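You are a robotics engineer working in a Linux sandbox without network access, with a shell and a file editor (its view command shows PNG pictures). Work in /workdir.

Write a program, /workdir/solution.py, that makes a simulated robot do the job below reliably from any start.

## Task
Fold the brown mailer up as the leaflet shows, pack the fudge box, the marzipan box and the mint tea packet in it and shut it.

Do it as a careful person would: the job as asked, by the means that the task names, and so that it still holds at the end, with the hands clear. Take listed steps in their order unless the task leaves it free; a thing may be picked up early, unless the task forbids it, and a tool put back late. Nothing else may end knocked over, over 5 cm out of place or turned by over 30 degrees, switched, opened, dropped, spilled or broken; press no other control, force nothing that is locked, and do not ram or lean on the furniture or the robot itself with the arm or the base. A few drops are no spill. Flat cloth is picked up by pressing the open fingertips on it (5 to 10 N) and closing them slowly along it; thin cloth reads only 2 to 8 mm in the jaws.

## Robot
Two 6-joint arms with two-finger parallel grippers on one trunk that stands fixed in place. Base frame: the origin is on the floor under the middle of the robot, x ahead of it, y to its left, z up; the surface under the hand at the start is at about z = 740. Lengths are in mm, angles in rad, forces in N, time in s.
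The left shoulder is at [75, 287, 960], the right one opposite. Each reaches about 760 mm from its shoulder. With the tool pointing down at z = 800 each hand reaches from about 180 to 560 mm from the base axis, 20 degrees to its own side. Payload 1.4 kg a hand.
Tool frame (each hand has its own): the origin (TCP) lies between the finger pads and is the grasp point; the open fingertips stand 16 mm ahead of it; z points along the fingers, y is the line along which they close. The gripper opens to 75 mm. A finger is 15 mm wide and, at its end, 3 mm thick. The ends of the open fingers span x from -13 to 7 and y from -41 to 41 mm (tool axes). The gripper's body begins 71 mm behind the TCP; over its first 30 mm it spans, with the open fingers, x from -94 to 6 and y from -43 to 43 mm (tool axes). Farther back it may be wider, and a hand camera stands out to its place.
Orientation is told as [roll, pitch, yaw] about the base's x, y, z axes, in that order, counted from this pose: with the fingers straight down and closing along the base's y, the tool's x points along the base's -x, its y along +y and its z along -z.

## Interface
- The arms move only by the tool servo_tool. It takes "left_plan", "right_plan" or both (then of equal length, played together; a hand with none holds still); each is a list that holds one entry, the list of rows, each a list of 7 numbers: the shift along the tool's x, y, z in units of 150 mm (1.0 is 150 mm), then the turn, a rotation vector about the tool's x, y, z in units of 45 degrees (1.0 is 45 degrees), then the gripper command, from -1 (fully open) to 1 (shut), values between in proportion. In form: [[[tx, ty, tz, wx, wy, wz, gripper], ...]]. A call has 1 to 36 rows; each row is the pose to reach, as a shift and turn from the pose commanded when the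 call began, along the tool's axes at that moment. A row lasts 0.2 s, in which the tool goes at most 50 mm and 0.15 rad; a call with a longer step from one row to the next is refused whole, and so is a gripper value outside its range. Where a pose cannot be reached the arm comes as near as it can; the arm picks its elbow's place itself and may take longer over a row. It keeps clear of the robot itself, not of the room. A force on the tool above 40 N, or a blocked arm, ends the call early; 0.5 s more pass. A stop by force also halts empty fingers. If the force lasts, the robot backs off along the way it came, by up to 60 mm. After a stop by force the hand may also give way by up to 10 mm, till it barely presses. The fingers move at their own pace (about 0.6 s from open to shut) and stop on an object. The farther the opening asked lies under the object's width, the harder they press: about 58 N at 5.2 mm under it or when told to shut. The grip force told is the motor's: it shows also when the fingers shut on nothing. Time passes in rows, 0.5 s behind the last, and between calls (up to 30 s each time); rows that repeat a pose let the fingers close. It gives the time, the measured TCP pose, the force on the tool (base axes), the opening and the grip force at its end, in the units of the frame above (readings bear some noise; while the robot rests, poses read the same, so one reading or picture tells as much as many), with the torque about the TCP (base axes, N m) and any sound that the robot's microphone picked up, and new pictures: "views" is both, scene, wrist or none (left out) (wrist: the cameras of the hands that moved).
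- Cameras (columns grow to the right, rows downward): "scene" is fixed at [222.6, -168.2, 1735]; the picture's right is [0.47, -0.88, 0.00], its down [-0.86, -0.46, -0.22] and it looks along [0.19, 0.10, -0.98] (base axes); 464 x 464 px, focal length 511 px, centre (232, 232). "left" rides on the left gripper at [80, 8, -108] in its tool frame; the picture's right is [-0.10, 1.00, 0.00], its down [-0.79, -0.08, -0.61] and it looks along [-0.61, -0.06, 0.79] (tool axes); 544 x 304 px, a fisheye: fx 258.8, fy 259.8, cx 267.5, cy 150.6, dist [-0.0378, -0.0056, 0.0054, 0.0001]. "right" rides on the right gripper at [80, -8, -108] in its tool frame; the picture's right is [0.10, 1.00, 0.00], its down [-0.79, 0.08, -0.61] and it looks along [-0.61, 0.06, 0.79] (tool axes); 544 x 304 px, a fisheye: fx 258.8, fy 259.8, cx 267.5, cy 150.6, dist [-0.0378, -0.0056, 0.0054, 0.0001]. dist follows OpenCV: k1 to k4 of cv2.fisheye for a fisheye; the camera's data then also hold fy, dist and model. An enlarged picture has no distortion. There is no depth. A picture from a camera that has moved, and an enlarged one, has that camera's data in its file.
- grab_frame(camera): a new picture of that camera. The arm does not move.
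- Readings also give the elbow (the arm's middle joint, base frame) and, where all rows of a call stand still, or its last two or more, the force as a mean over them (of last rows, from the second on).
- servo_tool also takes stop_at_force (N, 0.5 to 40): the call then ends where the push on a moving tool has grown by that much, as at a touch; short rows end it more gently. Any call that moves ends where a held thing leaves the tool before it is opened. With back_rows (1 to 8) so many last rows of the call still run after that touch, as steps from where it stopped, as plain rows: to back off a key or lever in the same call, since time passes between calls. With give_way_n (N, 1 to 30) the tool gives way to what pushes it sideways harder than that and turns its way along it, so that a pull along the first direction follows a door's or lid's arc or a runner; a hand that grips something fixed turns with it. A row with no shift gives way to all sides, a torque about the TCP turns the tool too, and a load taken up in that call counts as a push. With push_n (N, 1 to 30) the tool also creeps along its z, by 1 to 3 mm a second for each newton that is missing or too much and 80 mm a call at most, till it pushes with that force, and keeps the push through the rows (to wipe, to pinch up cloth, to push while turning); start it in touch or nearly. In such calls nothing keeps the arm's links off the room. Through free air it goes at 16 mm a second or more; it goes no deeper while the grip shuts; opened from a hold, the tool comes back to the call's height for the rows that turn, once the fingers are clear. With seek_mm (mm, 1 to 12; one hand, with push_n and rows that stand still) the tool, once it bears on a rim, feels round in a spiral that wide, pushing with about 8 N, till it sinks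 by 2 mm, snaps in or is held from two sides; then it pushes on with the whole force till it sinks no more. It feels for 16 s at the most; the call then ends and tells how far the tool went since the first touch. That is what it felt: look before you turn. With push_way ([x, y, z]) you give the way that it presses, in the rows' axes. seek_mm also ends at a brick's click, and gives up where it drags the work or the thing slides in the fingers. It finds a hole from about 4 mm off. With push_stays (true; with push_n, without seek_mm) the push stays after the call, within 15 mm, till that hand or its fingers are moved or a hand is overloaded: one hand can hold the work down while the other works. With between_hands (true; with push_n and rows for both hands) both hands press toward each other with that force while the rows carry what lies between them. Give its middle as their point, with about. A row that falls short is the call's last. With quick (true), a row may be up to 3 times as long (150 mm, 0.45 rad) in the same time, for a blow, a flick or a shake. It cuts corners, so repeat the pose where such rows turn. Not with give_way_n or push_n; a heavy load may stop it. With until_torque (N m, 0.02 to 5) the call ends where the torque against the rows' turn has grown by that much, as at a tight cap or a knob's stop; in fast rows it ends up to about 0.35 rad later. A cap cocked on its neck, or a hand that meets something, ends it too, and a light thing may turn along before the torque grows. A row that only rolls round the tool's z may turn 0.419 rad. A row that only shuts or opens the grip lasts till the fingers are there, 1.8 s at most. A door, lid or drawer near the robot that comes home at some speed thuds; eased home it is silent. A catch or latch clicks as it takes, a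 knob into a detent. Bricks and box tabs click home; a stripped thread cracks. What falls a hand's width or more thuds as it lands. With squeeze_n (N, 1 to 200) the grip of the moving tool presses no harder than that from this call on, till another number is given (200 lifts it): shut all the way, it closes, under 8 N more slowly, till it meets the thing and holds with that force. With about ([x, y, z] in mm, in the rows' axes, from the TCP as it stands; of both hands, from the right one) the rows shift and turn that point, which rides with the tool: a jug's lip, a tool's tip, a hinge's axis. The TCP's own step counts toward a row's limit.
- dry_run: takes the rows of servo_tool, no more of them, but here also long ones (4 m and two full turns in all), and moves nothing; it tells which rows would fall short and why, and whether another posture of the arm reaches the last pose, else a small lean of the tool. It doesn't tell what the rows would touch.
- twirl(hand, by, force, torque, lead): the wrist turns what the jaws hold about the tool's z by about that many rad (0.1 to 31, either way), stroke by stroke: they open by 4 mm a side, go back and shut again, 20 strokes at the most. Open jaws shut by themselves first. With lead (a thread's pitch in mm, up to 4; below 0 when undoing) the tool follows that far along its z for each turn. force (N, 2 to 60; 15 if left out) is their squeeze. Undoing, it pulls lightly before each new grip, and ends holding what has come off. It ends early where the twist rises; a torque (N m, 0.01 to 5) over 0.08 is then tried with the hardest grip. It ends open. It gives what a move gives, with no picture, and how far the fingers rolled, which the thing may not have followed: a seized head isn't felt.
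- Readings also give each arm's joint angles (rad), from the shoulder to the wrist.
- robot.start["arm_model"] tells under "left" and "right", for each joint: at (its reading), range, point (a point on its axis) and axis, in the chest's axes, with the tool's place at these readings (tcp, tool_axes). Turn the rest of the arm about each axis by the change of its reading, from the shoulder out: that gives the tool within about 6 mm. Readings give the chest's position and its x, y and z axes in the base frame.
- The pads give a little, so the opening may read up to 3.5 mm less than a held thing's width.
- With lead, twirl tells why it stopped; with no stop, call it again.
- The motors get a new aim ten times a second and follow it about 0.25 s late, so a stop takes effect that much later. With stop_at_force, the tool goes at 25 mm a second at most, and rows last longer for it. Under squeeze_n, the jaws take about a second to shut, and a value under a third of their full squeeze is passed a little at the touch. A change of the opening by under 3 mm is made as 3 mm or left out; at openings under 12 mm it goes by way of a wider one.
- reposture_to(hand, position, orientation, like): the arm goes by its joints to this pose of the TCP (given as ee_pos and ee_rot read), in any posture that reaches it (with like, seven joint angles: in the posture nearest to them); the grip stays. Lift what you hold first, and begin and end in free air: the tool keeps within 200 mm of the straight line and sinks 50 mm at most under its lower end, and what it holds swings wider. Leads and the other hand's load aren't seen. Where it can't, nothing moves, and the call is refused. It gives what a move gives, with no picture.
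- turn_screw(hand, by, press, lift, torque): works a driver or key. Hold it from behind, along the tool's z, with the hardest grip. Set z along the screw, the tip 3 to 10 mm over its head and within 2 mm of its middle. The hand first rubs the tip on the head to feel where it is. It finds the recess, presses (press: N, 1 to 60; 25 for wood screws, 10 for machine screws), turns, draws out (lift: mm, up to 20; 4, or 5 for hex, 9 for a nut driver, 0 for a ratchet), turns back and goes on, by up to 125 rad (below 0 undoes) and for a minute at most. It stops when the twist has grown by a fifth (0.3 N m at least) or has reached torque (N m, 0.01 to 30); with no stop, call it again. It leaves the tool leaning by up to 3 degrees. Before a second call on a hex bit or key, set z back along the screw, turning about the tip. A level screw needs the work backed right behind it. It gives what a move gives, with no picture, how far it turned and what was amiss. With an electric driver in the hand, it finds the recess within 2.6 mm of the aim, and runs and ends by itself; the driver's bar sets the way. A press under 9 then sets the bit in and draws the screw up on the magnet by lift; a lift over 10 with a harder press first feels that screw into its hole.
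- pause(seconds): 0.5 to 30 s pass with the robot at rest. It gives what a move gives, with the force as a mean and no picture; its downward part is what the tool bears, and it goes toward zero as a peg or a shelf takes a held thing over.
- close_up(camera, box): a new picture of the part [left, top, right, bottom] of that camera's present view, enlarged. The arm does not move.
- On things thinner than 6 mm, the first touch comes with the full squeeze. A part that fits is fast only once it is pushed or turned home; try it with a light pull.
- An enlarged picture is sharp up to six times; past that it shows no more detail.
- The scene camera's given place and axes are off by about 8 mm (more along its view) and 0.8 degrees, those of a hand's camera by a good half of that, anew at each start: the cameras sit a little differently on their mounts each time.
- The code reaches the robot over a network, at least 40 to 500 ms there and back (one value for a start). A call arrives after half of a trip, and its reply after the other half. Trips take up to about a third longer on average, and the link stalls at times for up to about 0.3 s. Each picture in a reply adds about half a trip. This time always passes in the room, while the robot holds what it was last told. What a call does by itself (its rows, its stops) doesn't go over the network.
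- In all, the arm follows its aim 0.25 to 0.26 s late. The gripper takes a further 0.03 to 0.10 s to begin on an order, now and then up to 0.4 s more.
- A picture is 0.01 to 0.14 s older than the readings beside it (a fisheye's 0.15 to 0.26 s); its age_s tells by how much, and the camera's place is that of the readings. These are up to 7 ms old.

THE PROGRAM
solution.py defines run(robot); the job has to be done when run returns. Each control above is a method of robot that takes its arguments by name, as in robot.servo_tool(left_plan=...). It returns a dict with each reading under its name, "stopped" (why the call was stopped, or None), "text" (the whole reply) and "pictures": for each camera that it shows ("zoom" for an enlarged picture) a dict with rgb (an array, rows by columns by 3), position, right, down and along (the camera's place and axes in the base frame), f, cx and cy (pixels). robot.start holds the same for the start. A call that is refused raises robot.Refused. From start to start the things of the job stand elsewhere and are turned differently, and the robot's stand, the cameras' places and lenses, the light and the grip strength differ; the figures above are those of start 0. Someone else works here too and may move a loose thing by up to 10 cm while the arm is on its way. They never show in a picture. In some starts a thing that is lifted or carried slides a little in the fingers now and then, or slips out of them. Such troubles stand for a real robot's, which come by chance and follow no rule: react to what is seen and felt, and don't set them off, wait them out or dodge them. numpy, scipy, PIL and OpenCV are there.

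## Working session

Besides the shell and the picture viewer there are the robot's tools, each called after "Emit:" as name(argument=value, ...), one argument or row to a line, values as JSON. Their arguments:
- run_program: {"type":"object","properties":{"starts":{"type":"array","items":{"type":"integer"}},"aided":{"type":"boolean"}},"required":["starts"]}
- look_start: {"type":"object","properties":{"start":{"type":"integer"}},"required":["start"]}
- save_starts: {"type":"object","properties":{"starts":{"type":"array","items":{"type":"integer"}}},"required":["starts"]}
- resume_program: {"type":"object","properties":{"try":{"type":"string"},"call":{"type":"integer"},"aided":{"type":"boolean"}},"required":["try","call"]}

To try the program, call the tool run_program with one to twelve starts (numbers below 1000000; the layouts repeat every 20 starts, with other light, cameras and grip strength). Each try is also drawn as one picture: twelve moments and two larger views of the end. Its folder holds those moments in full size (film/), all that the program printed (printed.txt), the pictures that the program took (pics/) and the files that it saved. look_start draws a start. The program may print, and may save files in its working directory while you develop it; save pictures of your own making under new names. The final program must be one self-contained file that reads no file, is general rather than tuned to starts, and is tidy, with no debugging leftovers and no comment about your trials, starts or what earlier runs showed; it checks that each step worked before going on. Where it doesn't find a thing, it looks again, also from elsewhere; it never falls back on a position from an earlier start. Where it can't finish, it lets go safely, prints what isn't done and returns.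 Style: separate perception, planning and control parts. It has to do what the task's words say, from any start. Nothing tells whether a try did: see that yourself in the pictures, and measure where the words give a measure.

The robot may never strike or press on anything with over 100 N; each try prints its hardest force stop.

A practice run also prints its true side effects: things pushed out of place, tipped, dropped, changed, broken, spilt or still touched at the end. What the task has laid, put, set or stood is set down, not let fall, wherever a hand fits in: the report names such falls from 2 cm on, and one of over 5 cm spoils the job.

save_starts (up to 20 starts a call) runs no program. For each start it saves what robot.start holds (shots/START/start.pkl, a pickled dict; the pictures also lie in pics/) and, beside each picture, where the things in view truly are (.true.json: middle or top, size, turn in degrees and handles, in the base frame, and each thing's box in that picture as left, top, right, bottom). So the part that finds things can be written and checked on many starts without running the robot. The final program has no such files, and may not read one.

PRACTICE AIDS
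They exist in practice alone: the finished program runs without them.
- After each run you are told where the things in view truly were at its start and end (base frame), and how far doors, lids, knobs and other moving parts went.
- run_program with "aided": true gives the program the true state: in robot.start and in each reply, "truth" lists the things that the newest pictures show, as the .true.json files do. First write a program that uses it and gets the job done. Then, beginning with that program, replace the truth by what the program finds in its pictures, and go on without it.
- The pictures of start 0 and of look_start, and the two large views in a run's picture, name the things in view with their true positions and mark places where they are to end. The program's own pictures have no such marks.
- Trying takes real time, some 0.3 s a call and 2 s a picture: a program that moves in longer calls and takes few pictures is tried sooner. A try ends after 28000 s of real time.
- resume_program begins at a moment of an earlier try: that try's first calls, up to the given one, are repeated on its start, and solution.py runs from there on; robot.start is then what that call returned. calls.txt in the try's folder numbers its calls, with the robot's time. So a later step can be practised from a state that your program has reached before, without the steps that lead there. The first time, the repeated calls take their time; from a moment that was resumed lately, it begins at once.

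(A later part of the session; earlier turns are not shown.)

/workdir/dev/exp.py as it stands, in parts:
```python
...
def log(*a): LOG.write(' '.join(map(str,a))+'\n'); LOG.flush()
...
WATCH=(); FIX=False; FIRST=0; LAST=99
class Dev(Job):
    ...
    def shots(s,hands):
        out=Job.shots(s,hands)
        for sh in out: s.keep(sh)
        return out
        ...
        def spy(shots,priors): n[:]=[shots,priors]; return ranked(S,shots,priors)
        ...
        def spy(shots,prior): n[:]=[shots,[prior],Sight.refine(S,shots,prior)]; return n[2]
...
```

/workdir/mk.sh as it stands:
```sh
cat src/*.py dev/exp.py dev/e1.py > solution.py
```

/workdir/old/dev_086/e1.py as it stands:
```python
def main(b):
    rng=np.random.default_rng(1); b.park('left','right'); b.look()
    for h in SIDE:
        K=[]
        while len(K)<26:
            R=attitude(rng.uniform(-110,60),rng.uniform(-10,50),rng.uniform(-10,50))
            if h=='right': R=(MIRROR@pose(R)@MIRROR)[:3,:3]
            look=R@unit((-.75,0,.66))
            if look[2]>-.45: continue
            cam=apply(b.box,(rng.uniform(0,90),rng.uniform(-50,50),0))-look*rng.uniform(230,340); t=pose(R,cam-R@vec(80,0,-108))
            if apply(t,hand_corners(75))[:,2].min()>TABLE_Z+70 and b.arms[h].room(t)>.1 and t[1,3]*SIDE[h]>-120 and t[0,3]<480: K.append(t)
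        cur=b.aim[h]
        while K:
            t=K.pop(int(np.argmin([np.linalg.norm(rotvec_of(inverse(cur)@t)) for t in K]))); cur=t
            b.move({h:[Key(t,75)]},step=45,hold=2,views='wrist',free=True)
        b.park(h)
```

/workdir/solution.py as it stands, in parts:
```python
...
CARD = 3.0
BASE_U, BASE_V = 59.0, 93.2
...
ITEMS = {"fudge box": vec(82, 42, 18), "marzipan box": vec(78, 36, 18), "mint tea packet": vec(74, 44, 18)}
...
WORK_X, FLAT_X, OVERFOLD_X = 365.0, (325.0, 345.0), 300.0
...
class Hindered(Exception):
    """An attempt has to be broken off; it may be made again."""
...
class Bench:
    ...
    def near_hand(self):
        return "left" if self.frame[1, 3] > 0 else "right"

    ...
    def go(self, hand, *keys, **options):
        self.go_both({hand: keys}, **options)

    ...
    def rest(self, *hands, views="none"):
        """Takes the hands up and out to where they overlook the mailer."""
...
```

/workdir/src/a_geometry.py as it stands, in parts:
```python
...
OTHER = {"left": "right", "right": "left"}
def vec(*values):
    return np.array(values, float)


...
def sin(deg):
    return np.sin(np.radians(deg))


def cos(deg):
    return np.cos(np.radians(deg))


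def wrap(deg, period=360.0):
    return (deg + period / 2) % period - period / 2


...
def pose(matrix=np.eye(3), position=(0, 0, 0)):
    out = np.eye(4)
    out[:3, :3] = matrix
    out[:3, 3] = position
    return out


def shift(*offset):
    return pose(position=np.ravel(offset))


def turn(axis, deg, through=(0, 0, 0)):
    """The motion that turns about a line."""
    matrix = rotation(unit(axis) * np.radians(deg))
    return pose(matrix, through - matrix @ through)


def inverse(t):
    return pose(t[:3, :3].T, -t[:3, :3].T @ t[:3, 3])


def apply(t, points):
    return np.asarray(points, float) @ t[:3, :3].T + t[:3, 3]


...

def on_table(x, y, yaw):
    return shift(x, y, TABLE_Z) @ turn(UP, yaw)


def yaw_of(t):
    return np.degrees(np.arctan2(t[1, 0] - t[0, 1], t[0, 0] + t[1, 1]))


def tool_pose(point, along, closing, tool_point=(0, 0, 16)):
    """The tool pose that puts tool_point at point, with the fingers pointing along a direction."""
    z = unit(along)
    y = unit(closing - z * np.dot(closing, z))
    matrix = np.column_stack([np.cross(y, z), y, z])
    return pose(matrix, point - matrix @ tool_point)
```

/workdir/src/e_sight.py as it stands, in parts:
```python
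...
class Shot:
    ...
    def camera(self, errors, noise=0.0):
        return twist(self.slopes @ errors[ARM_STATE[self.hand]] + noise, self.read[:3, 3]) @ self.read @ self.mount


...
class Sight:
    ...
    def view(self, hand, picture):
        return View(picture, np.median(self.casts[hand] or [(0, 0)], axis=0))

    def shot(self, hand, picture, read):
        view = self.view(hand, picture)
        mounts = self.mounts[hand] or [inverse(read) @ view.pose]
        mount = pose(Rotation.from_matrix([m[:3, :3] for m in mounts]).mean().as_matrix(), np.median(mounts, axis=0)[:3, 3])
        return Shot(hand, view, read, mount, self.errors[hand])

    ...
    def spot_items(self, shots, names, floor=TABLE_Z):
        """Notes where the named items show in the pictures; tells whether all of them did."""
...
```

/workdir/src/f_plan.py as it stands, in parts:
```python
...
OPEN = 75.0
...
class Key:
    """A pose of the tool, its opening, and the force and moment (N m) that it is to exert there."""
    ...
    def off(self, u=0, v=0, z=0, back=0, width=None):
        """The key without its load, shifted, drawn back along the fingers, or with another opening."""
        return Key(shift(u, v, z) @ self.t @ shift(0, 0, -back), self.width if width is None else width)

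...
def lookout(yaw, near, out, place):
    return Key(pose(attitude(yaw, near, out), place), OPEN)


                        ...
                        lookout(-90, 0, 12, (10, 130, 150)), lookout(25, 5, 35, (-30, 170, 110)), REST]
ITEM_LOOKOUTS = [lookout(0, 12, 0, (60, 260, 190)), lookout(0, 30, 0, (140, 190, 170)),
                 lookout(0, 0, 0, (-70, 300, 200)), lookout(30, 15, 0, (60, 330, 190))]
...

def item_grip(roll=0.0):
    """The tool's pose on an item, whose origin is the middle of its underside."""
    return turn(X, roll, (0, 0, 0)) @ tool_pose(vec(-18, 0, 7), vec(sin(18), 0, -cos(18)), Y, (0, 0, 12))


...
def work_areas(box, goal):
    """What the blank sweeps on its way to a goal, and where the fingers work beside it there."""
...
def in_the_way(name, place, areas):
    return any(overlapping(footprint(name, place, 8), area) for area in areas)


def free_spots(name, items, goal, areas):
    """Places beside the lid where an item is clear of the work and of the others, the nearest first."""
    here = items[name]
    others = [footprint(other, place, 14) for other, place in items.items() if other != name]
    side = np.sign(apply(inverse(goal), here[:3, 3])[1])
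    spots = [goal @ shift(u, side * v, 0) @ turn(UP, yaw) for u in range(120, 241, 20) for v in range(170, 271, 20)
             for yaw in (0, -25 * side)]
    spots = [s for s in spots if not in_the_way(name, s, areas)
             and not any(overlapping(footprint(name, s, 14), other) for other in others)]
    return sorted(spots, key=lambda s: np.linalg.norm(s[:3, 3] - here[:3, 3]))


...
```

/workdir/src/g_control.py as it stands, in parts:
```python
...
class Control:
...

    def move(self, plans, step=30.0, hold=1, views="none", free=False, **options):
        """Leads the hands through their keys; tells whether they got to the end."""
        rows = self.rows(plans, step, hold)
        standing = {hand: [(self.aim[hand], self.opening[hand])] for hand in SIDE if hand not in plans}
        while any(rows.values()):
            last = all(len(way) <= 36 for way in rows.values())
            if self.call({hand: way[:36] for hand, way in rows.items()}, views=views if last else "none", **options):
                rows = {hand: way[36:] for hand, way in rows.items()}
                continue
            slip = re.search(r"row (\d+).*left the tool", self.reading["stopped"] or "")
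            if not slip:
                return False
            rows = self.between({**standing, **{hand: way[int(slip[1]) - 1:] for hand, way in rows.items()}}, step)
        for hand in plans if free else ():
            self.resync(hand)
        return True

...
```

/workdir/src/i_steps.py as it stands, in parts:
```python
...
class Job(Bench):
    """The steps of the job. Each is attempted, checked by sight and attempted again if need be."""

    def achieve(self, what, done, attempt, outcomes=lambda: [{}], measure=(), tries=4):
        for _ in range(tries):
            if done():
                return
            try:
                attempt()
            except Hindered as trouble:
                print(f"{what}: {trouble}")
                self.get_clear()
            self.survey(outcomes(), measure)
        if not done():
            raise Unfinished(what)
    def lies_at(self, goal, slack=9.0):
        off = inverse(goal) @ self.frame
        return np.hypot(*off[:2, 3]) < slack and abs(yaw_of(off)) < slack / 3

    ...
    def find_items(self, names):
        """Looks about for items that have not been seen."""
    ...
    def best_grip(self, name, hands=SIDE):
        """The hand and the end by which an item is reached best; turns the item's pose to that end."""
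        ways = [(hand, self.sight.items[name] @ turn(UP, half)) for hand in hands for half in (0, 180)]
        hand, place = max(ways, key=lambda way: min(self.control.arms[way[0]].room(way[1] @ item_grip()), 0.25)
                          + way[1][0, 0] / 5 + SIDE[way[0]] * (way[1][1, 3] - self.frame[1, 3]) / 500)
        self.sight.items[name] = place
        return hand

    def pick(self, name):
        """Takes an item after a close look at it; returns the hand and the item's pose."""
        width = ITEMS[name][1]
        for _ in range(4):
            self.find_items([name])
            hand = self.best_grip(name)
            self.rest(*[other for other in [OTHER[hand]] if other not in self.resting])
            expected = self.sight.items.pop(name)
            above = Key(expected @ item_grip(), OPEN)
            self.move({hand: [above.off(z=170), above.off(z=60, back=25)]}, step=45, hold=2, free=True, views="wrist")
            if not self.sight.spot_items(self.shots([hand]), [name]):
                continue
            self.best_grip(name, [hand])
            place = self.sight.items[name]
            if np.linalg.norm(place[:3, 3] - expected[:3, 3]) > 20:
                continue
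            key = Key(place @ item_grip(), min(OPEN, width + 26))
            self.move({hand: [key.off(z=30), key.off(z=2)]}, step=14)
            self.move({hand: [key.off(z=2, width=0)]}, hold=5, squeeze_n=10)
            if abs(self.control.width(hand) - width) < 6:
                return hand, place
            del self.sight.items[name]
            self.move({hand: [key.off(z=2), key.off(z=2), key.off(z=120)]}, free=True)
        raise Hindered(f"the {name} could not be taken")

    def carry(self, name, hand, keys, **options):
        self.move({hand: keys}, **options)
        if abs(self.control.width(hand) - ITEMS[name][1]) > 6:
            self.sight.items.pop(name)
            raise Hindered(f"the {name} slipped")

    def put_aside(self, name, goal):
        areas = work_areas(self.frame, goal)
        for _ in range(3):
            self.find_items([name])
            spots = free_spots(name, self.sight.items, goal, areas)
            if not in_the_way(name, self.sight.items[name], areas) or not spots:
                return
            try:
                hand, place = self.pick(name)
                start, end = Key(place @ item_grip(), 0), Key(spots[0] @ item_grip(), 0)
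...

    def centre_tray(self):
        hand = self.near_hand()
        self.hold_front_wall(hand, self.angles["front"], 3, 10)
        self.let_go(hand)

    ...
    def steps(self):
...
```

```bash
cd /workdir && cat dev/exp.py dev/e1.py lg; cat tmp/v.py
```

```text
import pickle,glob,traceback,time,copy
np.set_printoptions(precision=1,suppress=True,linewidth=200)
LOG=open('log.txt','w')
def log(*a): LOG.write(' '.join(map(str,a))+'\n'); LOG.flush()
def tname(n): return n.replace('brown mailer ','').replace('outer wall','outer').replace('inner wall','inner').replace('wall top','top').replace('lid wing','wing').replace('tuck flap','flap').replace(' wall','')
def abbr(n): return n.replace('left ','L').replace('right ','R').replace('front ear','fe').replace('back ear','be').replace('outer','out').replace('inner','in')
class Spy:
    """Wraps the robot: logs every call with the truth."""
    def __init__(s,robot): s.r=robot; s.start=robot.start; s.Refused=robot.Refused; s.job=None; s.ang={}; s.tbox=None; s.tilt=0; s.items={}; s.shown={}; s.n=0; s.truth(robot.start)
    def truth(s,r):
        o=[]
        for t in r.get('truth',[]):
            if t['name']=='brown mailer':
                s.tbox=on_table(*t['centre'][:2],t['yaw']+90); s.tilt=t['tilt']; m='M%s%.0f'%(vec(*t['centre'][:2]),t['yaw']+90)+(' t%d'%t['tilt'] if t['tilt'] else '')
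                if m!=s.shown.get('M'): o.append(m); s.shown['M']=m
            elif 'now' in t and 'mailer' in t['name']:
                n=tname(t['name']); s.ang[n]=t['now']
                if abs(t['now']-s.shown.get(n,0))>1.5: o.append('%s=%.0f'%(abbr(n),t['now'])); s.shown[n]=t['now']
            elif t['name'] in ITEMS: s.items[t['name']]=t
        return ' '.join(sorted(o))
    def __getattr__(s,name):
        def f(**k):
            if WATCH and name=='servo_tool' and s.job.stage in WATCH: k['views']='wrist'
            r=getattr(s.r,name)(**k); s.n+=1; j=s.job; t='#%.1f '%r['clock']
            if name!='grab_frame':
                j.control.reading=r; Q=j.frame[:3,:3].T
                for h in SIDE:
                    if h+'_plan' in k: t+='%s%s F%s w%.0f '%(h[0].upper(),apply(inverse(j.frame)@j.control.tool(h),TIP).round(),(Q@j.control.force(h)).round(),r[h+'_width'])
            ex={k[:26]:str(v)[:70] for k,v in r.items() if k=='heard' or 'out of' in k}
            log(t,(r['stopped'] or '').replace('the force on the tool passed its ','').replace('stopped in ','')[:60],s.truth(r),ex or ''); return r
        return f
WATCH=(); FIX=False; FIRST=0; LAST=99
class Dev(Job):
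    def __init__(s,robot):
        s.spy=Spy(robot); s.spy.job=s; Job.__init__(s,s.spy); s.stage=-1; s.states=[]; s.data=[]; s.sg=0
    def dump(s):
        r=s.control.reading; S=s.sight; b=S.belief
        s.states.append(dict(clock=r['clock'],pos={h:vec(*r[h+'_ee_pos']) for h in SIDE},stage=s.stage,aim=dict(s.control.aim),opening=dict(s.control.opening),frame=s.frame,resting=set(s.resting),
            belief=(b.errors,b.box,b.angles,b.covariance),items=dict(S.items),casts=S.casts,mounts=S.mounts,ang=dict(s.spy.ang),extra={k:copy.deepcopy(getattr(s,k)) for k in getattr(s,'MEMORY',())}))
        pickle.dump(s.states,open('state3.pkl','wb'))
    def restore(s):
        r=s.spy.start; c=[]
        for f in sorted(glob.glob('/workdir/runs/*/state3.pkl'))[::-1][:150]:
            for st in pickle.load(open(f,'rb')): c.append((abs(st['clock']-r['clock'])*.3+sum(abs(vec(*r[h+'_ee_pos'])-st['pos'][h]).sum() for h in SIDE),-len(c),st,f))
        d,_,st,f=min(c,key=lambda x:(round(x[0],1),-x[1])); log('resume',round(d,1),f[14:28],'stage',st['stage'])
        s.control.aim=dict(st['aim']); s.control.opening=dict(st['opening']); s.frame=st['frame']; s.resting=st['resting']; S=s.sight
        S.adopt(Belief(*st['belief'])); S.items=st['items']; S.casts=st['casts']; S.mounts=st['mounts']; s.spy.ang={**st['ang'],**s.spy.ang}; s.spy.shown=dict(s.spy.ang)
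        for k,v in st['extra'].items(): setattr(s,k,v)
        return st['stage']
    def shots(s,hands):
        out=Job.shots(s,hands)
        for sh in out: s.keep(sh)
        return out
    def keep(s,sh):
        p={k:v for k,v in s.control.picture(sh.hand).items() if k!='rgb'} if sh.hand in s.control.reading.get('pictures',{}) else None
        if p: sh.raw=(sh.hand,p,cv2.imencode('.png',sh.view.rgb)[1],sh.read)
    def compare(s):
        b=s.sight.belief; T=s.spy
        if T.tbox is None: return ''
        A={**T.ang,'base':T.tilt}; o=''
        if T.tilt<3: o='d%s%.1f'%((b.box[:2,3]-T.tbox[:2,3]).round(),yaw_of(b.box)-yaw_of(T.tbox))
        return o+' '+' '.join('%s:%.0f/%.0f'%(abbr(n),b.angles[n],A[n]) for n in A if abs(b.angles[n]-A[n])>3.5)
    def record(s,kind,shots,priors):
        s.data.append(dict(kind=kind,stage=s.stage,clock=s.control.reading['clock'],shots=[getattr(sh,'raw',None) for sh in shots],priors=[(p.errors,p.box,p.angles,p.covariance) for p in priors],ang={**s.spy.ang,'base':s.spy.tilt},tbox=s.spy.tbox,items=dict(s.spy.items)))
    def survey(s,outcomes=({},),measure=(),*a,**k):
        n=[]; S=s.sight; ranked=Sight.ranked
        def spy(shots,priors): n[:]=[shots,priors]; return ranked(S,shots,priors)
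        S.ranked=spy
        try: Job.survey(s,outcomes,measure,*a,**k)
        finally:
            if n: s.record('survey',*n)
        b=S.belief; log('SURVEY n%d sh%.2f'%(len(n[0]),b.share),' '.join('%s=%.0f~%.1f'%(abbr(m),b.angles[m],b.doubt(m)) for m in measure),s.compare())
        if FIX and s.spy.tbox is not None:
            A={**s.spy.ang,'base':s.spy.tilt if s.spy.tilt>3 else 0}; bad={m:A[m] for m in A if abs(A[m]-b.angles[m])>7}
            if bad: log('FIXED',[abbr(m) for m in bad]); S.adopt(n[1][0].assuming(A,1,slide=10).searched(n[0]).fitted(n[0])); s.follow_belief()
        s.dump()
    def glance(s,hands,*a,**k):
        S=s.sight; n=[]; h=hands[0]; pre=inverse(s.frame)@s.control.tool(h)
        def spy(shots,prior): n[:]=[shots,[prior],Sight.refine(S,shots,prior)]; return n[2]
        S.refine=spy
        try: Job.glance(s,hands,*a,**k)
        finally:
            del S.refine; s.record('glance',*n[:2]); post=inverse(s.frame)@s.control.tool(h)
            log('  glance sh%.2f/%d'%(n[2].share,n[2].support),(apply(post,TIP)-apply(pre,TIP)).round(),s.compare())
    def calibrate(s):
        Job.calibrate(s); log('CAL',[len(s.sight.mounts[h]) for h in SIDE],s.sight.belief.share.round(2),s.compare(),list(s.sight.items),s.sight.belief.errors); s.dump()
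    def pick(s,name):
        h,p=Job.pick(s,name); t=s.spy.items.get(name)
        if t: log('picked',name[:4],h,(p[:2,3]-t['centre'][:2]).round(),'%.0f'%wrap(yaw_of(p)-t['yaw'],180))
        return h,p
def print(*a): log('!!',*a)
def run(robot):
    j=Dev(robot); t0=time.process_time()
    try:
        first=j.restore() if robot.start['clock']>0.5 else 0
        main(j,first)
    except Exception: log('!!',traceback.format_exc()[-300:])
    log('END stage',j.stage,'cpu %d'%(time.process_time()-t0),'calls',j.spy.n,{abbr(k):round(v) for k,v in j.spy.ang.items()})
    pickle.dump(dict(data=j.data,casts=j.sight.casts,mounts=j.sight.mounts,start={k:v for k,v in robot.start.items() if k!='pictures'}),open('data3.pkl','wb'))
def steps(j,first,last=99):
    for i,(name,f) in enumerate(j.steps()):
        if first<=i<=last and not(i==0 and j.sight.belief): j.stage=i; log('== %d'%i,name); f()
FIX=True; WATCH=(2,3,4,5,6,7,8,9,10,11,12,13,14)
def main(j,first): steps(j,first,9)
#!/bin/bash
# lg RUN [width] [s]   s = summary lines only
for d in $(ls -d /workdir/runs/${1:-$(ls /workdir/runs | tail -1 | cut -c1-3)}*); do echo "--- ${d##*/}"; python3 - $d ${2:-150} "$3" <<'Q'
import sys,re
d=sys.argv[1]; t=open(d+'/log.txt').read()
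calls={}
try:
    for l in open(d+'/calls.txt'):
        w=l.split()
        if len(w)>3 and w[0].isdigit(): calls.setdefault(w[1],w[0])
except Exception: pass
t=re.sub(r' +',' ',t).replace('[ ','[').replace(' ]',']').replace('. ',' ').replace('.]',']').replace('-0 ','0 ').replace('-0]','0]')
c=''; on=True; rng=re.match(r'(\d+)-(\d+)',sys.argv[3])
for l in t.split('\n'):
    m=re.match(r'#(\d+\.\d) ',l)
    if l.startswith('== ') and rng: on=int(rng[1])<=int(l.split()[1])<=int(rng[2])
    if m:
        c=calls[min(calls,key=lambda k:abs(float(k)-float(m[1])))] if calls else m[1]
        l=c+l[m.end()-1:]
    if l.startswith('SURVEY'): l='S@'+c+l[6:]
    if sys.argv[3]=='s' and (m or l.startswith(' glance')): continue
    if l.strip() and on: print(l[:int(sys.argv[2])].rstrip())
Q
done
import sys,glob,pickle,numpy as np,cv2
# v.py [run] cams scale cols idx...   (film = last film frame)
a=sys.argv[1:]; d=sorted(glob.glob('/workdir/runs/'+(a[0] if a[0]!='-' else '')+'*'))[-1]; sc=float(a[2]); cols=int(a[3])
ims=[]
for c in a[1].split(','):
    fs=sorted(glob.glob(d+'/film/*.png')) if c=='film' else sorted(glob.glob(d+'/pics/*_'+c+'.png'))
    for i in (a[4:] or ['-1']):
        if -len(fs)<=int(i)<len(fs):
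            im=cv2.imread(fs[int(i)]); im=im[:,120:520] if c=='film' else im
            cv2.putText(im,fs[int(i)].split('/')[-1][:-4],(3,14),0,.5,(0,255,255)); ims.append(cv2.resize(im,None,fx=sc,fy=sc,interpolation=cv2.INTER_AREA if sc<1 else cv2.INTER_CUBIC))
rows=[ims[i:i+cols] for i in range(0,len(ims),cols)]
W=max(sum(i.shape[1] for i in r) for r in rows); out=[]
for r in rows:
    H=max(i.shape[0] for i in r); o=np.zeros((H,W,3),np.uint8); x=0
    for i in r: o[:i.shape[0],x:x+i.shape[1]]=i; x+=i.shape[1]
    out.append(o)
cv2.imwrite('/workdir/tmp/a.png',np.vstack(out))
```

```bash
cd /workdir && cat > dev/e1.py <<'E'
FIX=True; WATCH=(10,11,12,13,14)
def main(j,first): steps(j,max(first,10))
E
sh mk.sh; ls runs | tail -3
```

```text
088_start5
089_start5
090_start5
```

Emit:
resume_program(
  try="090_start5",
  call=164,
  aided=true,
)

```text
start 5: the program ran to its end; ended at 446 s after 0 calls; force stops 0; side effects: none; picture: runs/091_start5/film.png
truly, at the start (base frame, mm): brown mailer middle [386.0, 24.0, 741.0], turned -97.0 degrees; fudge box middle [598.0, 234.0, 749.0], turned -13.0 degrees; brown mailer inside top [390.0, 23.0, 743.0], turned -97.0 degrees; marzipan box middle [415.0, -254.0, 749.0], turned -15.0 degrees; mint tea packet middle [544.0, -218.0, 749.0], turned 103.0 degrees; waste strainer middle [361.0, 481.0, 765.0], turned -90.0 degrees; waste bowl middle [361.0, 571.0, 780.0], turned -90.0 degrees; brown mailer right inner wall middle [362.0, -169.0, 741.0], turned to 0.0 degrees (shut 90.0, open 0.0); brown mailer right front ear middle [283.0, -80.0, 741.0], turned to -0.0 degrees (shut 90.0, open 0.0); brown mailer right wall top middle [366.0, -135.0, 741.0], turned to 0.0 degrees (shut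 90.0, open 0.0); brown mailer right outer wall middle [370.0, -100.0, 741.0], turned to -0.0 degrees (shut 90.0, open 0.0); thumb screw middle [451.0, 481.0, 779.0], turned -90.0 degrees; brown mailer right back ear middle [460.0, -103.0, 741.0], turned to 0.0 degrees (shut 90.0, open 0.0); waste gasket middle [451.0, 571.0, 765.0], turned -90.0 degrees; brown mailer front wall middle [297.0, 35.0, 741.0], turned to 0.0 degrees (shut 90.0, open 0.0); long slat middle [461.0, -353.0, 770.0], turned -180.0 degrees
truly, at the end (base frame, mm): brown mailer middle [383.0, 23.0, 741.0], turned -87.0 degrees; fudge box middle [598.0, 234.0, 749.0], turned -13.0 degrees; brown mailer inside top [387.0, 23.0, 743.0], turned -87.0 degrees; marzipan box middle [415.0, -254.0, 749.0], turned -15.0 degrees; mint tea packet middle [544.0, -218.0, 749.0], turned 103.0 degrees; brown mailer right lid wing middle [450.0, -79.0, 863.0], turned to 0.1 degrees (shut 90.0, open 0.0); brown mailer left lid wing middle [439.0, 131.0, 863.0], turned to -1.3 degrees (shut 90.0, open 0.0); brown mailer right wall top middle [388.0, -67.0, 805.0], turned to 87.8 degrees (shut 90.0, open 0.0); brown mailer left wall top middle [378.0, 113.0, 805.0], turned to 80.0 degrees (shut 90.0, open 0.0); brown mailer right outer wall middle [388.0, -71.0, 773.0], turned to 89.6 degrees (shut 90.0, open 0.0); brown mailer left outer wall middle [378.0, 116.0, 773.0], turned to 89.6 degrees (shut 90.0, open 0.0); brown mailer right inner wall middle [388.0, -64.0, 774.0], turned to 91.5 degrees (shut 90.0, open 0.0); brown mailer left inner wall middle [378.0, 109.0, 775.0], turned to 99.3 degrees (shut 90.0, open 0.0); brown mailer tuck flap middle [446.0, 26.0, 947.0], turned to -0.0 degrees (shut 90.0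, open 0.0); brown mailer lid middle [444.0, 26.0, 862.0], turned to -0.2 degrees (shut 90.0, open 0.0); long slat middle [461.0, -353.0, 770.0], turned -180.0 degrees
truly, parts that move: brown mailer right inner wall turns from 90 (shut) to 0 (open) degrees: 0 at the start, 0 to 107.5 on the way, 91.5 at the end; brown mailer right front ear turns from 90 (shut) to 0 (open) degrees: -0 at the start, -0 to 91.8 on the way, 89.5 at the end; brown mailer right wall top turns from 90 (shut) to 0 (open) degrees: 0 at the start, 0 to 88.4 on the way, 87.8 at the end; brown mailer right outer wall turns from 90 (shut) to 0 (open) degrees: -0 at the start, -0 to 90.5 on the way, 89.6 at the end; brown mailer right back ear turns from 90 (shut) to 0 (open) degrees: 0 at the start, 0 to 92.9 on the way, 89.5 at the end; brown mailer front wall turns from 90 (shut) to 0 (open) degrees: 0 at the start, 0 to 89 on the way, 89 at the end; brown mailer left inner wall turns from 90 (shut) to 0 (open) degrees: -0 at the start, -0 to 107.2 on the way, 99.3 at the end; brown mailer left wall top turns from 90 (shut) to 0 (open) degrees: -0 at the start, -0 to 96.4 on the way, 80 at the end
```

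```bash
cd /workdir && cat runs/091_start5/log.txt | cut -c1-400
```

```text
resume 0.5 090_start5/sta stage 9
== 10 pack the items
!!  File "solution.py", line 1138, in rows
    rows = self.between(eased, step)
  File "solution.py", line 1120, in between
    for index in range(max(len(way) for way in stations.values())):
                       ~~~^^^^^^^^^^^^^^^^^^^^^^^^^^^^^^^^^^^^^^^
ValueError: max() iterable argument is empty

END stage 10 cpu 0 calls 0 {'Rin': 92, 'Rfe': 90, 'Rtop': 88, 'Rout': 90, 'Rbe': 90, 'front': 89, 'Lin': 99, 'Lfe': 90, 'Ltop': 80, 'Lout': 90, 'Lbe': 90, 'Rwing': 0, 'back': 89, 'lid': 0, 'Lwing': -1, 'flap': 0}
```

```bash
cd /workdir && python3 - <<'E'
import re
p='src/i_steps.py'; s=open(p).read()
a=s.index("    def pick(self, name):"); b=s.index("    def centre_tray(self):")
new='''    def pick(self, name):
        """Takes an item after a close look at it; returns the hand and the item's pose."""
        self.find_items([name])
        hand, width, seen = self.best_grip(name), ITEMS[name][1], self.sight.items
        if OTHER[hand] not in self.resting:
            self.rest(OTHER[hand])
        expected = seen.pop(name)
        above = Key(expected @ item_grip(), OPEN)
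        self.move({hand: [above.off(z=170), above.off(z=60, back=25)]}, step=45, hold=2, free=True, views="wrist")
        if not self.sight.spot_items(self.shots([hand]), [name]) or distance(seen[name], expected) > 20:
            raise Hindered("it is not where it was")
        self.best_grip(name, [hand])
        place = seen.pop(name)
        key = Key(place @ item_grip(), min(OPEN, width + 26))
        self.move({hand: [key.off(z=30), key.off(z=2)]}, step=14)
        self.move({hand: [key.off(z=2, width=0)]}, hold=5, squeeze_n=10)
        self.carry(name, hand, [key.off(z=CARRY_Z, width=0)], step=15)
        return hand, place

    def carry(self, name, hand, keys, **options):
        self.move({hand: keys}, through_slips=False, **options)
        if abs(self.control.width(hand) - ITEMS[name][1]) > 6:
            raise Hindered("it is not in the hand")

    def put_aside(self, name, goal):
        areas = work_areas(self.frame, goal)

        def spots():
            self.find_items([name])
            return free_spots(name, self.sight.items, goal, areas) if in_the_way(name, self.sight.items[name], areas) else []

        def attempt():
            spot = spots()[0]
            hand, _ = self.pick(name)
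            end = Key(spot @ item_grip(), 0)
            self.carry(name, hand, [end.off(z=CARRY_Z)], step=25)
            self.carry(name, hand, [end.off(z=2)], step=10)
            self.move({hand: [end.off(z=2, width=ITEMS[name][1] + 16)] * 2 + [end.off(z=90, width=OPEN)]}, free=True)
            self.sight.items[name] = spot

        self.achieve(f"putting the {name} aside", lambda: not spots(), attempt, tries=5)

    def pack(self, name):
        hand, place = self.pick(name)
        side, (v, floor) = np.sign(apply(inverse(self.frame), place[:3, 3])[1]), free_slot(name, self.packed.values())
        roll = 8 * np.sign(v) * (abs(v) > 20)

        def over(u, v, z, width=0, roll=0):
            return Key(self.frame @ shift(u, v, CARD + z) @ turn(X, roll) @ item_grip(), width)

        self.carry(name, hand, [over(-25, side * 190, CARRY_Z), over(-25, side * 160, CARRY_Z)], step=30)
        self.carry(name, hand, [over(-22, side * 155, 76), over(-15, v, 76), over(0, v, 68)], step=30)
        end = over(2, v, floor + 3 + abs(roll) * 0.35, roll=roll)
        self.carry(name, hand, [over(2, v, 35, roll=roll), end], step=12)
        end = end.off(width=ITEMS[name][1] + 6)
        self.move({hand: [end]}, hold=2)
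        self.move({hand: [end.off(back=50), end.off(back=110)]}, free=True)

    def is_packed(self, name):
        """Looks into the tray for an item that is not known to lie elsewhere."""
        if name not in self.packed and name not in self.sight.items:
            hand = self.near_hand()
            self.go(hand, TRAY_LOOKOUT, step=45, hold=2, free=True, views="wrist")
            span = self.sight.span_in_tray(name, self.shots([hand])[0])
            self.packed.update({name: span} if span else {})
        return name in self.packed

    def pack_items(self):
        self.achieve("centring the tray", lambda: self.lies_at(on_table(WORK_X, 10, 0), 30), self.centre_tray)
        for name in SLOTS:
            self.achieve(f"packing the {name}", lambda: self.is_packed(name), lambda: self.pack(name), tries=6)

'''
s=s[:a]+new+s[b:]
s=s.replace('''    """The steps of the job. Each is attempted, checked by sight and attempted again if need be."""
''','''    """The steps of the job. Each is attempted, checked by sight and attempted again if need be."""

    def __init__(self, robot):
        super().__init__(robot)
        self.packed = {}
''')
open(p,'w').write(s)

p='src/a_geometry.py'; s=open(p).read()
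s=s.replace('''def on_table(''','''def distance(a, b):
    return np.linalg.norm(a[:3, 3] - b[:3, 3])


def on_table(''')
open(p,'w').write(s)

p='src/f_plan.py'; s=open(p).read()
s=s.replace('''def item_grip(roll=0.0):
    """The tool's pose on an item, whose origin is the middle of its underside."""
    return turn(X, roll, (0, 0, 0)) @ tool_pose(vec(-18, 0, 7), vec(sin(18), 0, -cos(18)), Y, (0, 0, 12))
''','''CARRY_Z = 30.0
SLOTS = {"fudge box": 49.0, "mint tea packet": -50.0, "marzipan box": 0.0}


def item_grip():
    """The tool's pose on an item, whose origin is the middle of its underside."""
    return tool_pose(vec(-18, 0, 7), vec(sin(18), 0, -cos(18)), Y, (0, 0, 12))


def free_slot(name, spans):
    """Where across the tray an item goes, given the spans of those in it, and how high the floor is there."""
    def room(v):
        return min([max(low - v, v - high) - ITEMS[name][1] / 2 for low, high in spans] + [8])

    v = max(np.arange(-50.0, 51), key=lambda v: room(v) - abs(v - SLOTS[name]) / 200)
    return (v, 0.0) if room(v) > 0 else (0.0, ITEMS[name][2])
''')
s=s.replace('''ITEM_LOOKOUTS = [''','''TRAY_LOOKOUT = lookout(0, 12, 0, (-35, 8, 140))
ITEM_LOOKOUTS = [''')
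s=s.replace("return sorted(spots, key=lambda s: np.linalg.norm(s[:3, 3] - here[:3, 3]))","return sorted(spots, key=lambda s: distance(s, here))")
open(p,'w').write(s)

p='src/g_control.py'; s=open(p).read()
s=s.replace('views="none", free=False, **options):','views="none", free=False, through_slips=True, **options):')
s=s.replace("            if not slip:\n","            if not (slip and through_slips):\n")
open(p,'w').write(s)

p='src/e_sight.py'; s=open(p).read()
s+='''
    def span_in_tray(self, name, shot):
        """How far across the tray an item reaches that lies in it; None if it is not seen to lie there."""
        eye = inverse(self.belief.box) @ shot.camera(self.belief.errors)
        mask = cv2.morphologyEx((shot.view.items[name] > 0.5).astype(np.uint8), cv2.MORPH_OPEN, np.ones((3, 3), np.uint8))
        rays = shot.view.rays(np.argwhere(mask)[:, ::-1].astype(float)) @ eye[:3, :3].T
        spots = eye[:3, 3] + rays * (CARD + ITEMS[name][2] - eye[2, 3]) / rays[:, 2:]
        inside, about = ((abs(spots[:, :2]) < (BASE_U + margin, BASE_V + margin)).all(1) for margin in (0, 40))
        if inside.sum() > max(300, 0.9 * about.sum()):
            return tuple(np.percentile(spots[inside, 1], (1, 99)))
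        return None
'''
open(p,'w').write(s)

p='dev/exp.py'; s=open(p).read()
s=s.replace("class Dev(Job):\n","class Dev(Job):\n    MEMORY=('packed',)\n")
s=s.replace("def print(*a)","""    def is_packed(s,name):
        n=name in s.packed or name in s.sight.items; r=Job.is_packed(s,name); t=s.spy.items.get(name)
        if not n: log('packed?',name[:4],r and vec(*s.packed[name]),t and s.spy.tbox is not None and (apply(inverse(s.spy.tbox),t['centre']).round(),'%.0f'%wrap(t['yaw']-yaw_of(s.spy.tbox),180),t.get('tilt')))
        return r
def print(*a)""")
open(p,'w').write(s)
E
sh mk.sh; python3 -c "import ast;ast.parse(open('solution.py').read())"
```

```text
(no output)
```

Emit:
resume_program(
  try="090_start5",
  call=164,
  aided=true,
)

```text
start 5: the program ran to its end; ended at 506 s after 25 calls; force stops 0; side effects: none; picture: runs/092_start5/film.png
truly, at the start (base frame, mm): brown mailer middle [386.0, 24.0, 741.0], turned -97.0 degrees; fudge box middle [598.0, 234.0, 749.0], turned -13.0 degrees; brown mailer inside top [390.0, 23.0, 743.0], turned -97.0 degrees; marzipan box middle [415.0, -254.0, 749.0], turned -15.0 degrees; mint tea packet middle [544.0, -218.0, 749.0], turned 103.0 degrees; waste strainer middle [361.0, 481.0, 765.0], turned -90.0 degrees; waste bowl middle [361.0, 571.0, 780.0], turned -90.0 degrees; brown mailer right inner wall middle [362.0, -169.0, 741.0], turned to 0.0 degrees (shut 90.0, open 0.0); brown mailer right front ear middle [283.0, -80.0, 741.0], turned to -0.0 degrees (shut 90.0, open 0.0); brown mailer right wall top middle [366.0, -135.0, 741.0], turned to 0.0 degrees (shut 90.0, open 0.0); brown mailer right outer wall middle [370.0, -100.0, 741.0], turned to -0.0 degrees (shut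 90.0, open 0.0); thumb screw middle [451.0, 481.0, 779.0], turned -90.0 degrees; brown mailer right back ear middle [460.0, -103.0, 741.0], turned to 0.0 degrees (shut 90.0, open 0.0); waste gasket middle [451.0, 571.0, 765.0], turned -90.0 degrees; brown mailer front wall middle [297.0, 35.0, 741.0], turned to 0.0 degrees (shut 90.0, open 0.0); long slat middle [461.0, -353.0, 770.0], turned -180.0 degrees
truly, at the end (base frame, mm): brown mailer middle [274.0, 62.0, 742.0], turned -97.0 degrees; fudge box middle [295.0, 112.0, 752.0], turned -7.0 degrees; brown mailer inside top [278.0, 61.0, 743.0], turned -97.0 degrees; marzipan box middle [415.0, -254.0, 749.0], turned -15.0 degrees; mint tea packet middle [368.0, -52.0, 749.0], turned -178.0 degrees; brown mailer left lid wing middle [316.0, 162.0, 855.0], turned to -10.0 degrees (shut 90.0, open 0.0); brown mailer left wall top middle [285.0, 151.0, 805.0], turned to 86.9 degrees (shut 90.0, open 0.0); brown mailer left outer wall middle [285.0, 155.0, 773.0], turned to 89.6 degrees (shut 90.0, open 0.0); brown mailer right lid wing middle [288.0, -46.0, 854.0], turned to -4.2 degrees (shut 90.0, open 0.0); brown mailer left inner wall middle [284.0, 148.0, 774.0], turned to 92.4 degrees (shut 90.0, open 0.0); brown mailer tuck flap middle [253.0, 64.0, 923.0], turned to 0.0 degrees (shut 90.0, open 0.0); brown mailer left front ear middle [252.0, 155.0, 772.0], turned to 89.5 degrees (shut 90.0, open 0.0); brown mailer lid middle [300.0, 59.0, 852.0], turned to 33.2 degrees (shut 90.0, open 0.0); brown mailer right wall top middle [262.0, -28.0, 804.0], turned to 95.0 degrees (shut 90.0, open 0.0); brown mailer back wall middle [332.0, 55.0, 773.0], turned to 90.4 degrees (shut 90.0, open 0.0); brown mailer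 right outer wall middle [262.0, -31.0, 773.0], turned to 89.6 degrees (shut 90.0, open 0.0)
truly, parts that move: brown mailer right inner wall turns from 90 (shut) to 0 (open) degrees: 0 at the start, 0 to 91.7 on the way, 84.3 at the end; brown mailer right front ear turns from 90 (shut) to 0 (open) degrees: -0 at the start, -0 to 89.5 on the way, 89.5 at the end; brown mailer right wall top turns from 90 (shut) to 0 (open) degrees: 0 at the start, 0 to 95.5 on the way, 95 at the end; brown mailer right outer wall turns from 90 (shut) to 0 (open) degrees: -0 at the start, -0 to 89.6 on the way, 89.6 at the end; brown mailer right back ear turns from 90 (shut) to 0 (open) degrees: 0 at the start, 0 to 0 on the way, 0 at the end; brown mailer front wall turns from 90 (shut) to 0 (open) degrees: 0 at the start, 0 to 89.5 on the way, 89.5 at the end; brown mailer right lid wing turns from 90 (shut) to 0 (open) degrees: 0.1 at the start, -17.3 to 1.4 on the way, -4.2 at the end; brown mailer left lid wing turns from 90 (shut) to 0 (open) degrees: -1.3 at the start, -26.3 to -1.2 on the way, -10 at the end
```

```bash
cd /workdir && ./lg; python3 tmp/v.py - film 0.7 4 0 2 4 6 7 8 9 11
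```

```text
--- 092_start5
resume 0.5 090_start5/sta stage 9
== 10 pack the items
165 L[202 203 88] F[2 0 1] w74 M[383 23]3
166 L[215 204 6] F[-1 -1 2] w68
167 L[215 204 5] F[-3 1 3] w41
168 L[213 204 27] F[0 -1 -3] w41
picked fudg left [4 -4] -1
169 L[-41 159 35] F[-5 3 0] w41
170 L[-18 48 73] F[-5 5 1] w41
171 L[-17 50 12] F[-1 1 4] w41
172 L[-17 50 13] F[-1 0 0] w48
173 L[-48 33 111] F[1 0 -3] w48
174 L[-38 211 173] F[-3 1 0] w75 R[-40 -210 172] F[-6 1 -2] w75
S@174 n2 sh0.93 d[-1 -5]-0.3 Ltop:75/80 Lout:93/90
175 L[-33 6 124] F[-4 5 0] w75
packed? fudg [29.1 72.7] (array([-4., 48., 12]), '0', 0)
176 L[-39 214 172] F[-2 0 -1] w75
177 R[141 -221 86] F[-8 -2 1] w75
178 R[147 -228 6] F[-4 -1 2] w70
179 R[147 -229 5] F[-8 -2 2] w43
180 R[147 -229 27] F[0 0 -3] w43
picked mint right [-2 -2] 0
181 R[-43 -159 35] F[-5 -2 2] w43 M[313 13]-38 back=91 lid=2
182 R[-25 -52 73] F[-7 -4 5] w43 M[287 52]-50
183 R[-41 -70 18] F[-2 -5 18] w43 Ltop=87 Lwing=-26 M[260 49]-25 t45 Rin=84 Rtop=96 Rwing=-17 lid=78
184 R[-41 -70 18] F[0 -3 18] w50 M[258 49]-24 t46
185 R[-48 -33 111] F[1 0 -3] w50 Lwing=-10 M[274 62]-7 Rwing=-4 lid=33
186 L[-39 213 173] F[-2 1 -2] w75 R[-37 -211 173] F[-6 -1 -1] w75 Lin=92
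187 L[1 180 214] F[-5 2 -2] w75 R[1 -180 213] F[-2 -1 -3] w75
188 L[14 209 243] F[-3 0 -3] w75 R[13 -209 242] F[-2 0 -4] w75
189 L[-40 213 174] F[0 2 2] w75 R[-41 -213 174] F[1 -1 2] w75
!! ^^^^^^^^^^^^
 File "solution.py", line 1862, in survey
 try: Job.survey(s,outcomes,measure,*a,**k)
 ~~~~~~~~~~^^^^^^^^^^^^^^^^^^^^^^^^^^^
 File "solution.py", line 1340, in survey
 raise Unfinished("the mailer cannot be made out")
<run_path>.Unfinished: the mailer cannot be made out
END stage 10 cpu 2 calls 25 {'Rin': 84, 'Rfe': 90, 'Rtop': 95, 'Rout': 90, 'Rbe': 90, 'front': 90, 'Lin': 92, 'Lfe': 90, 'Ltop': 87, 'Lout': 90, 'Lbe'
```

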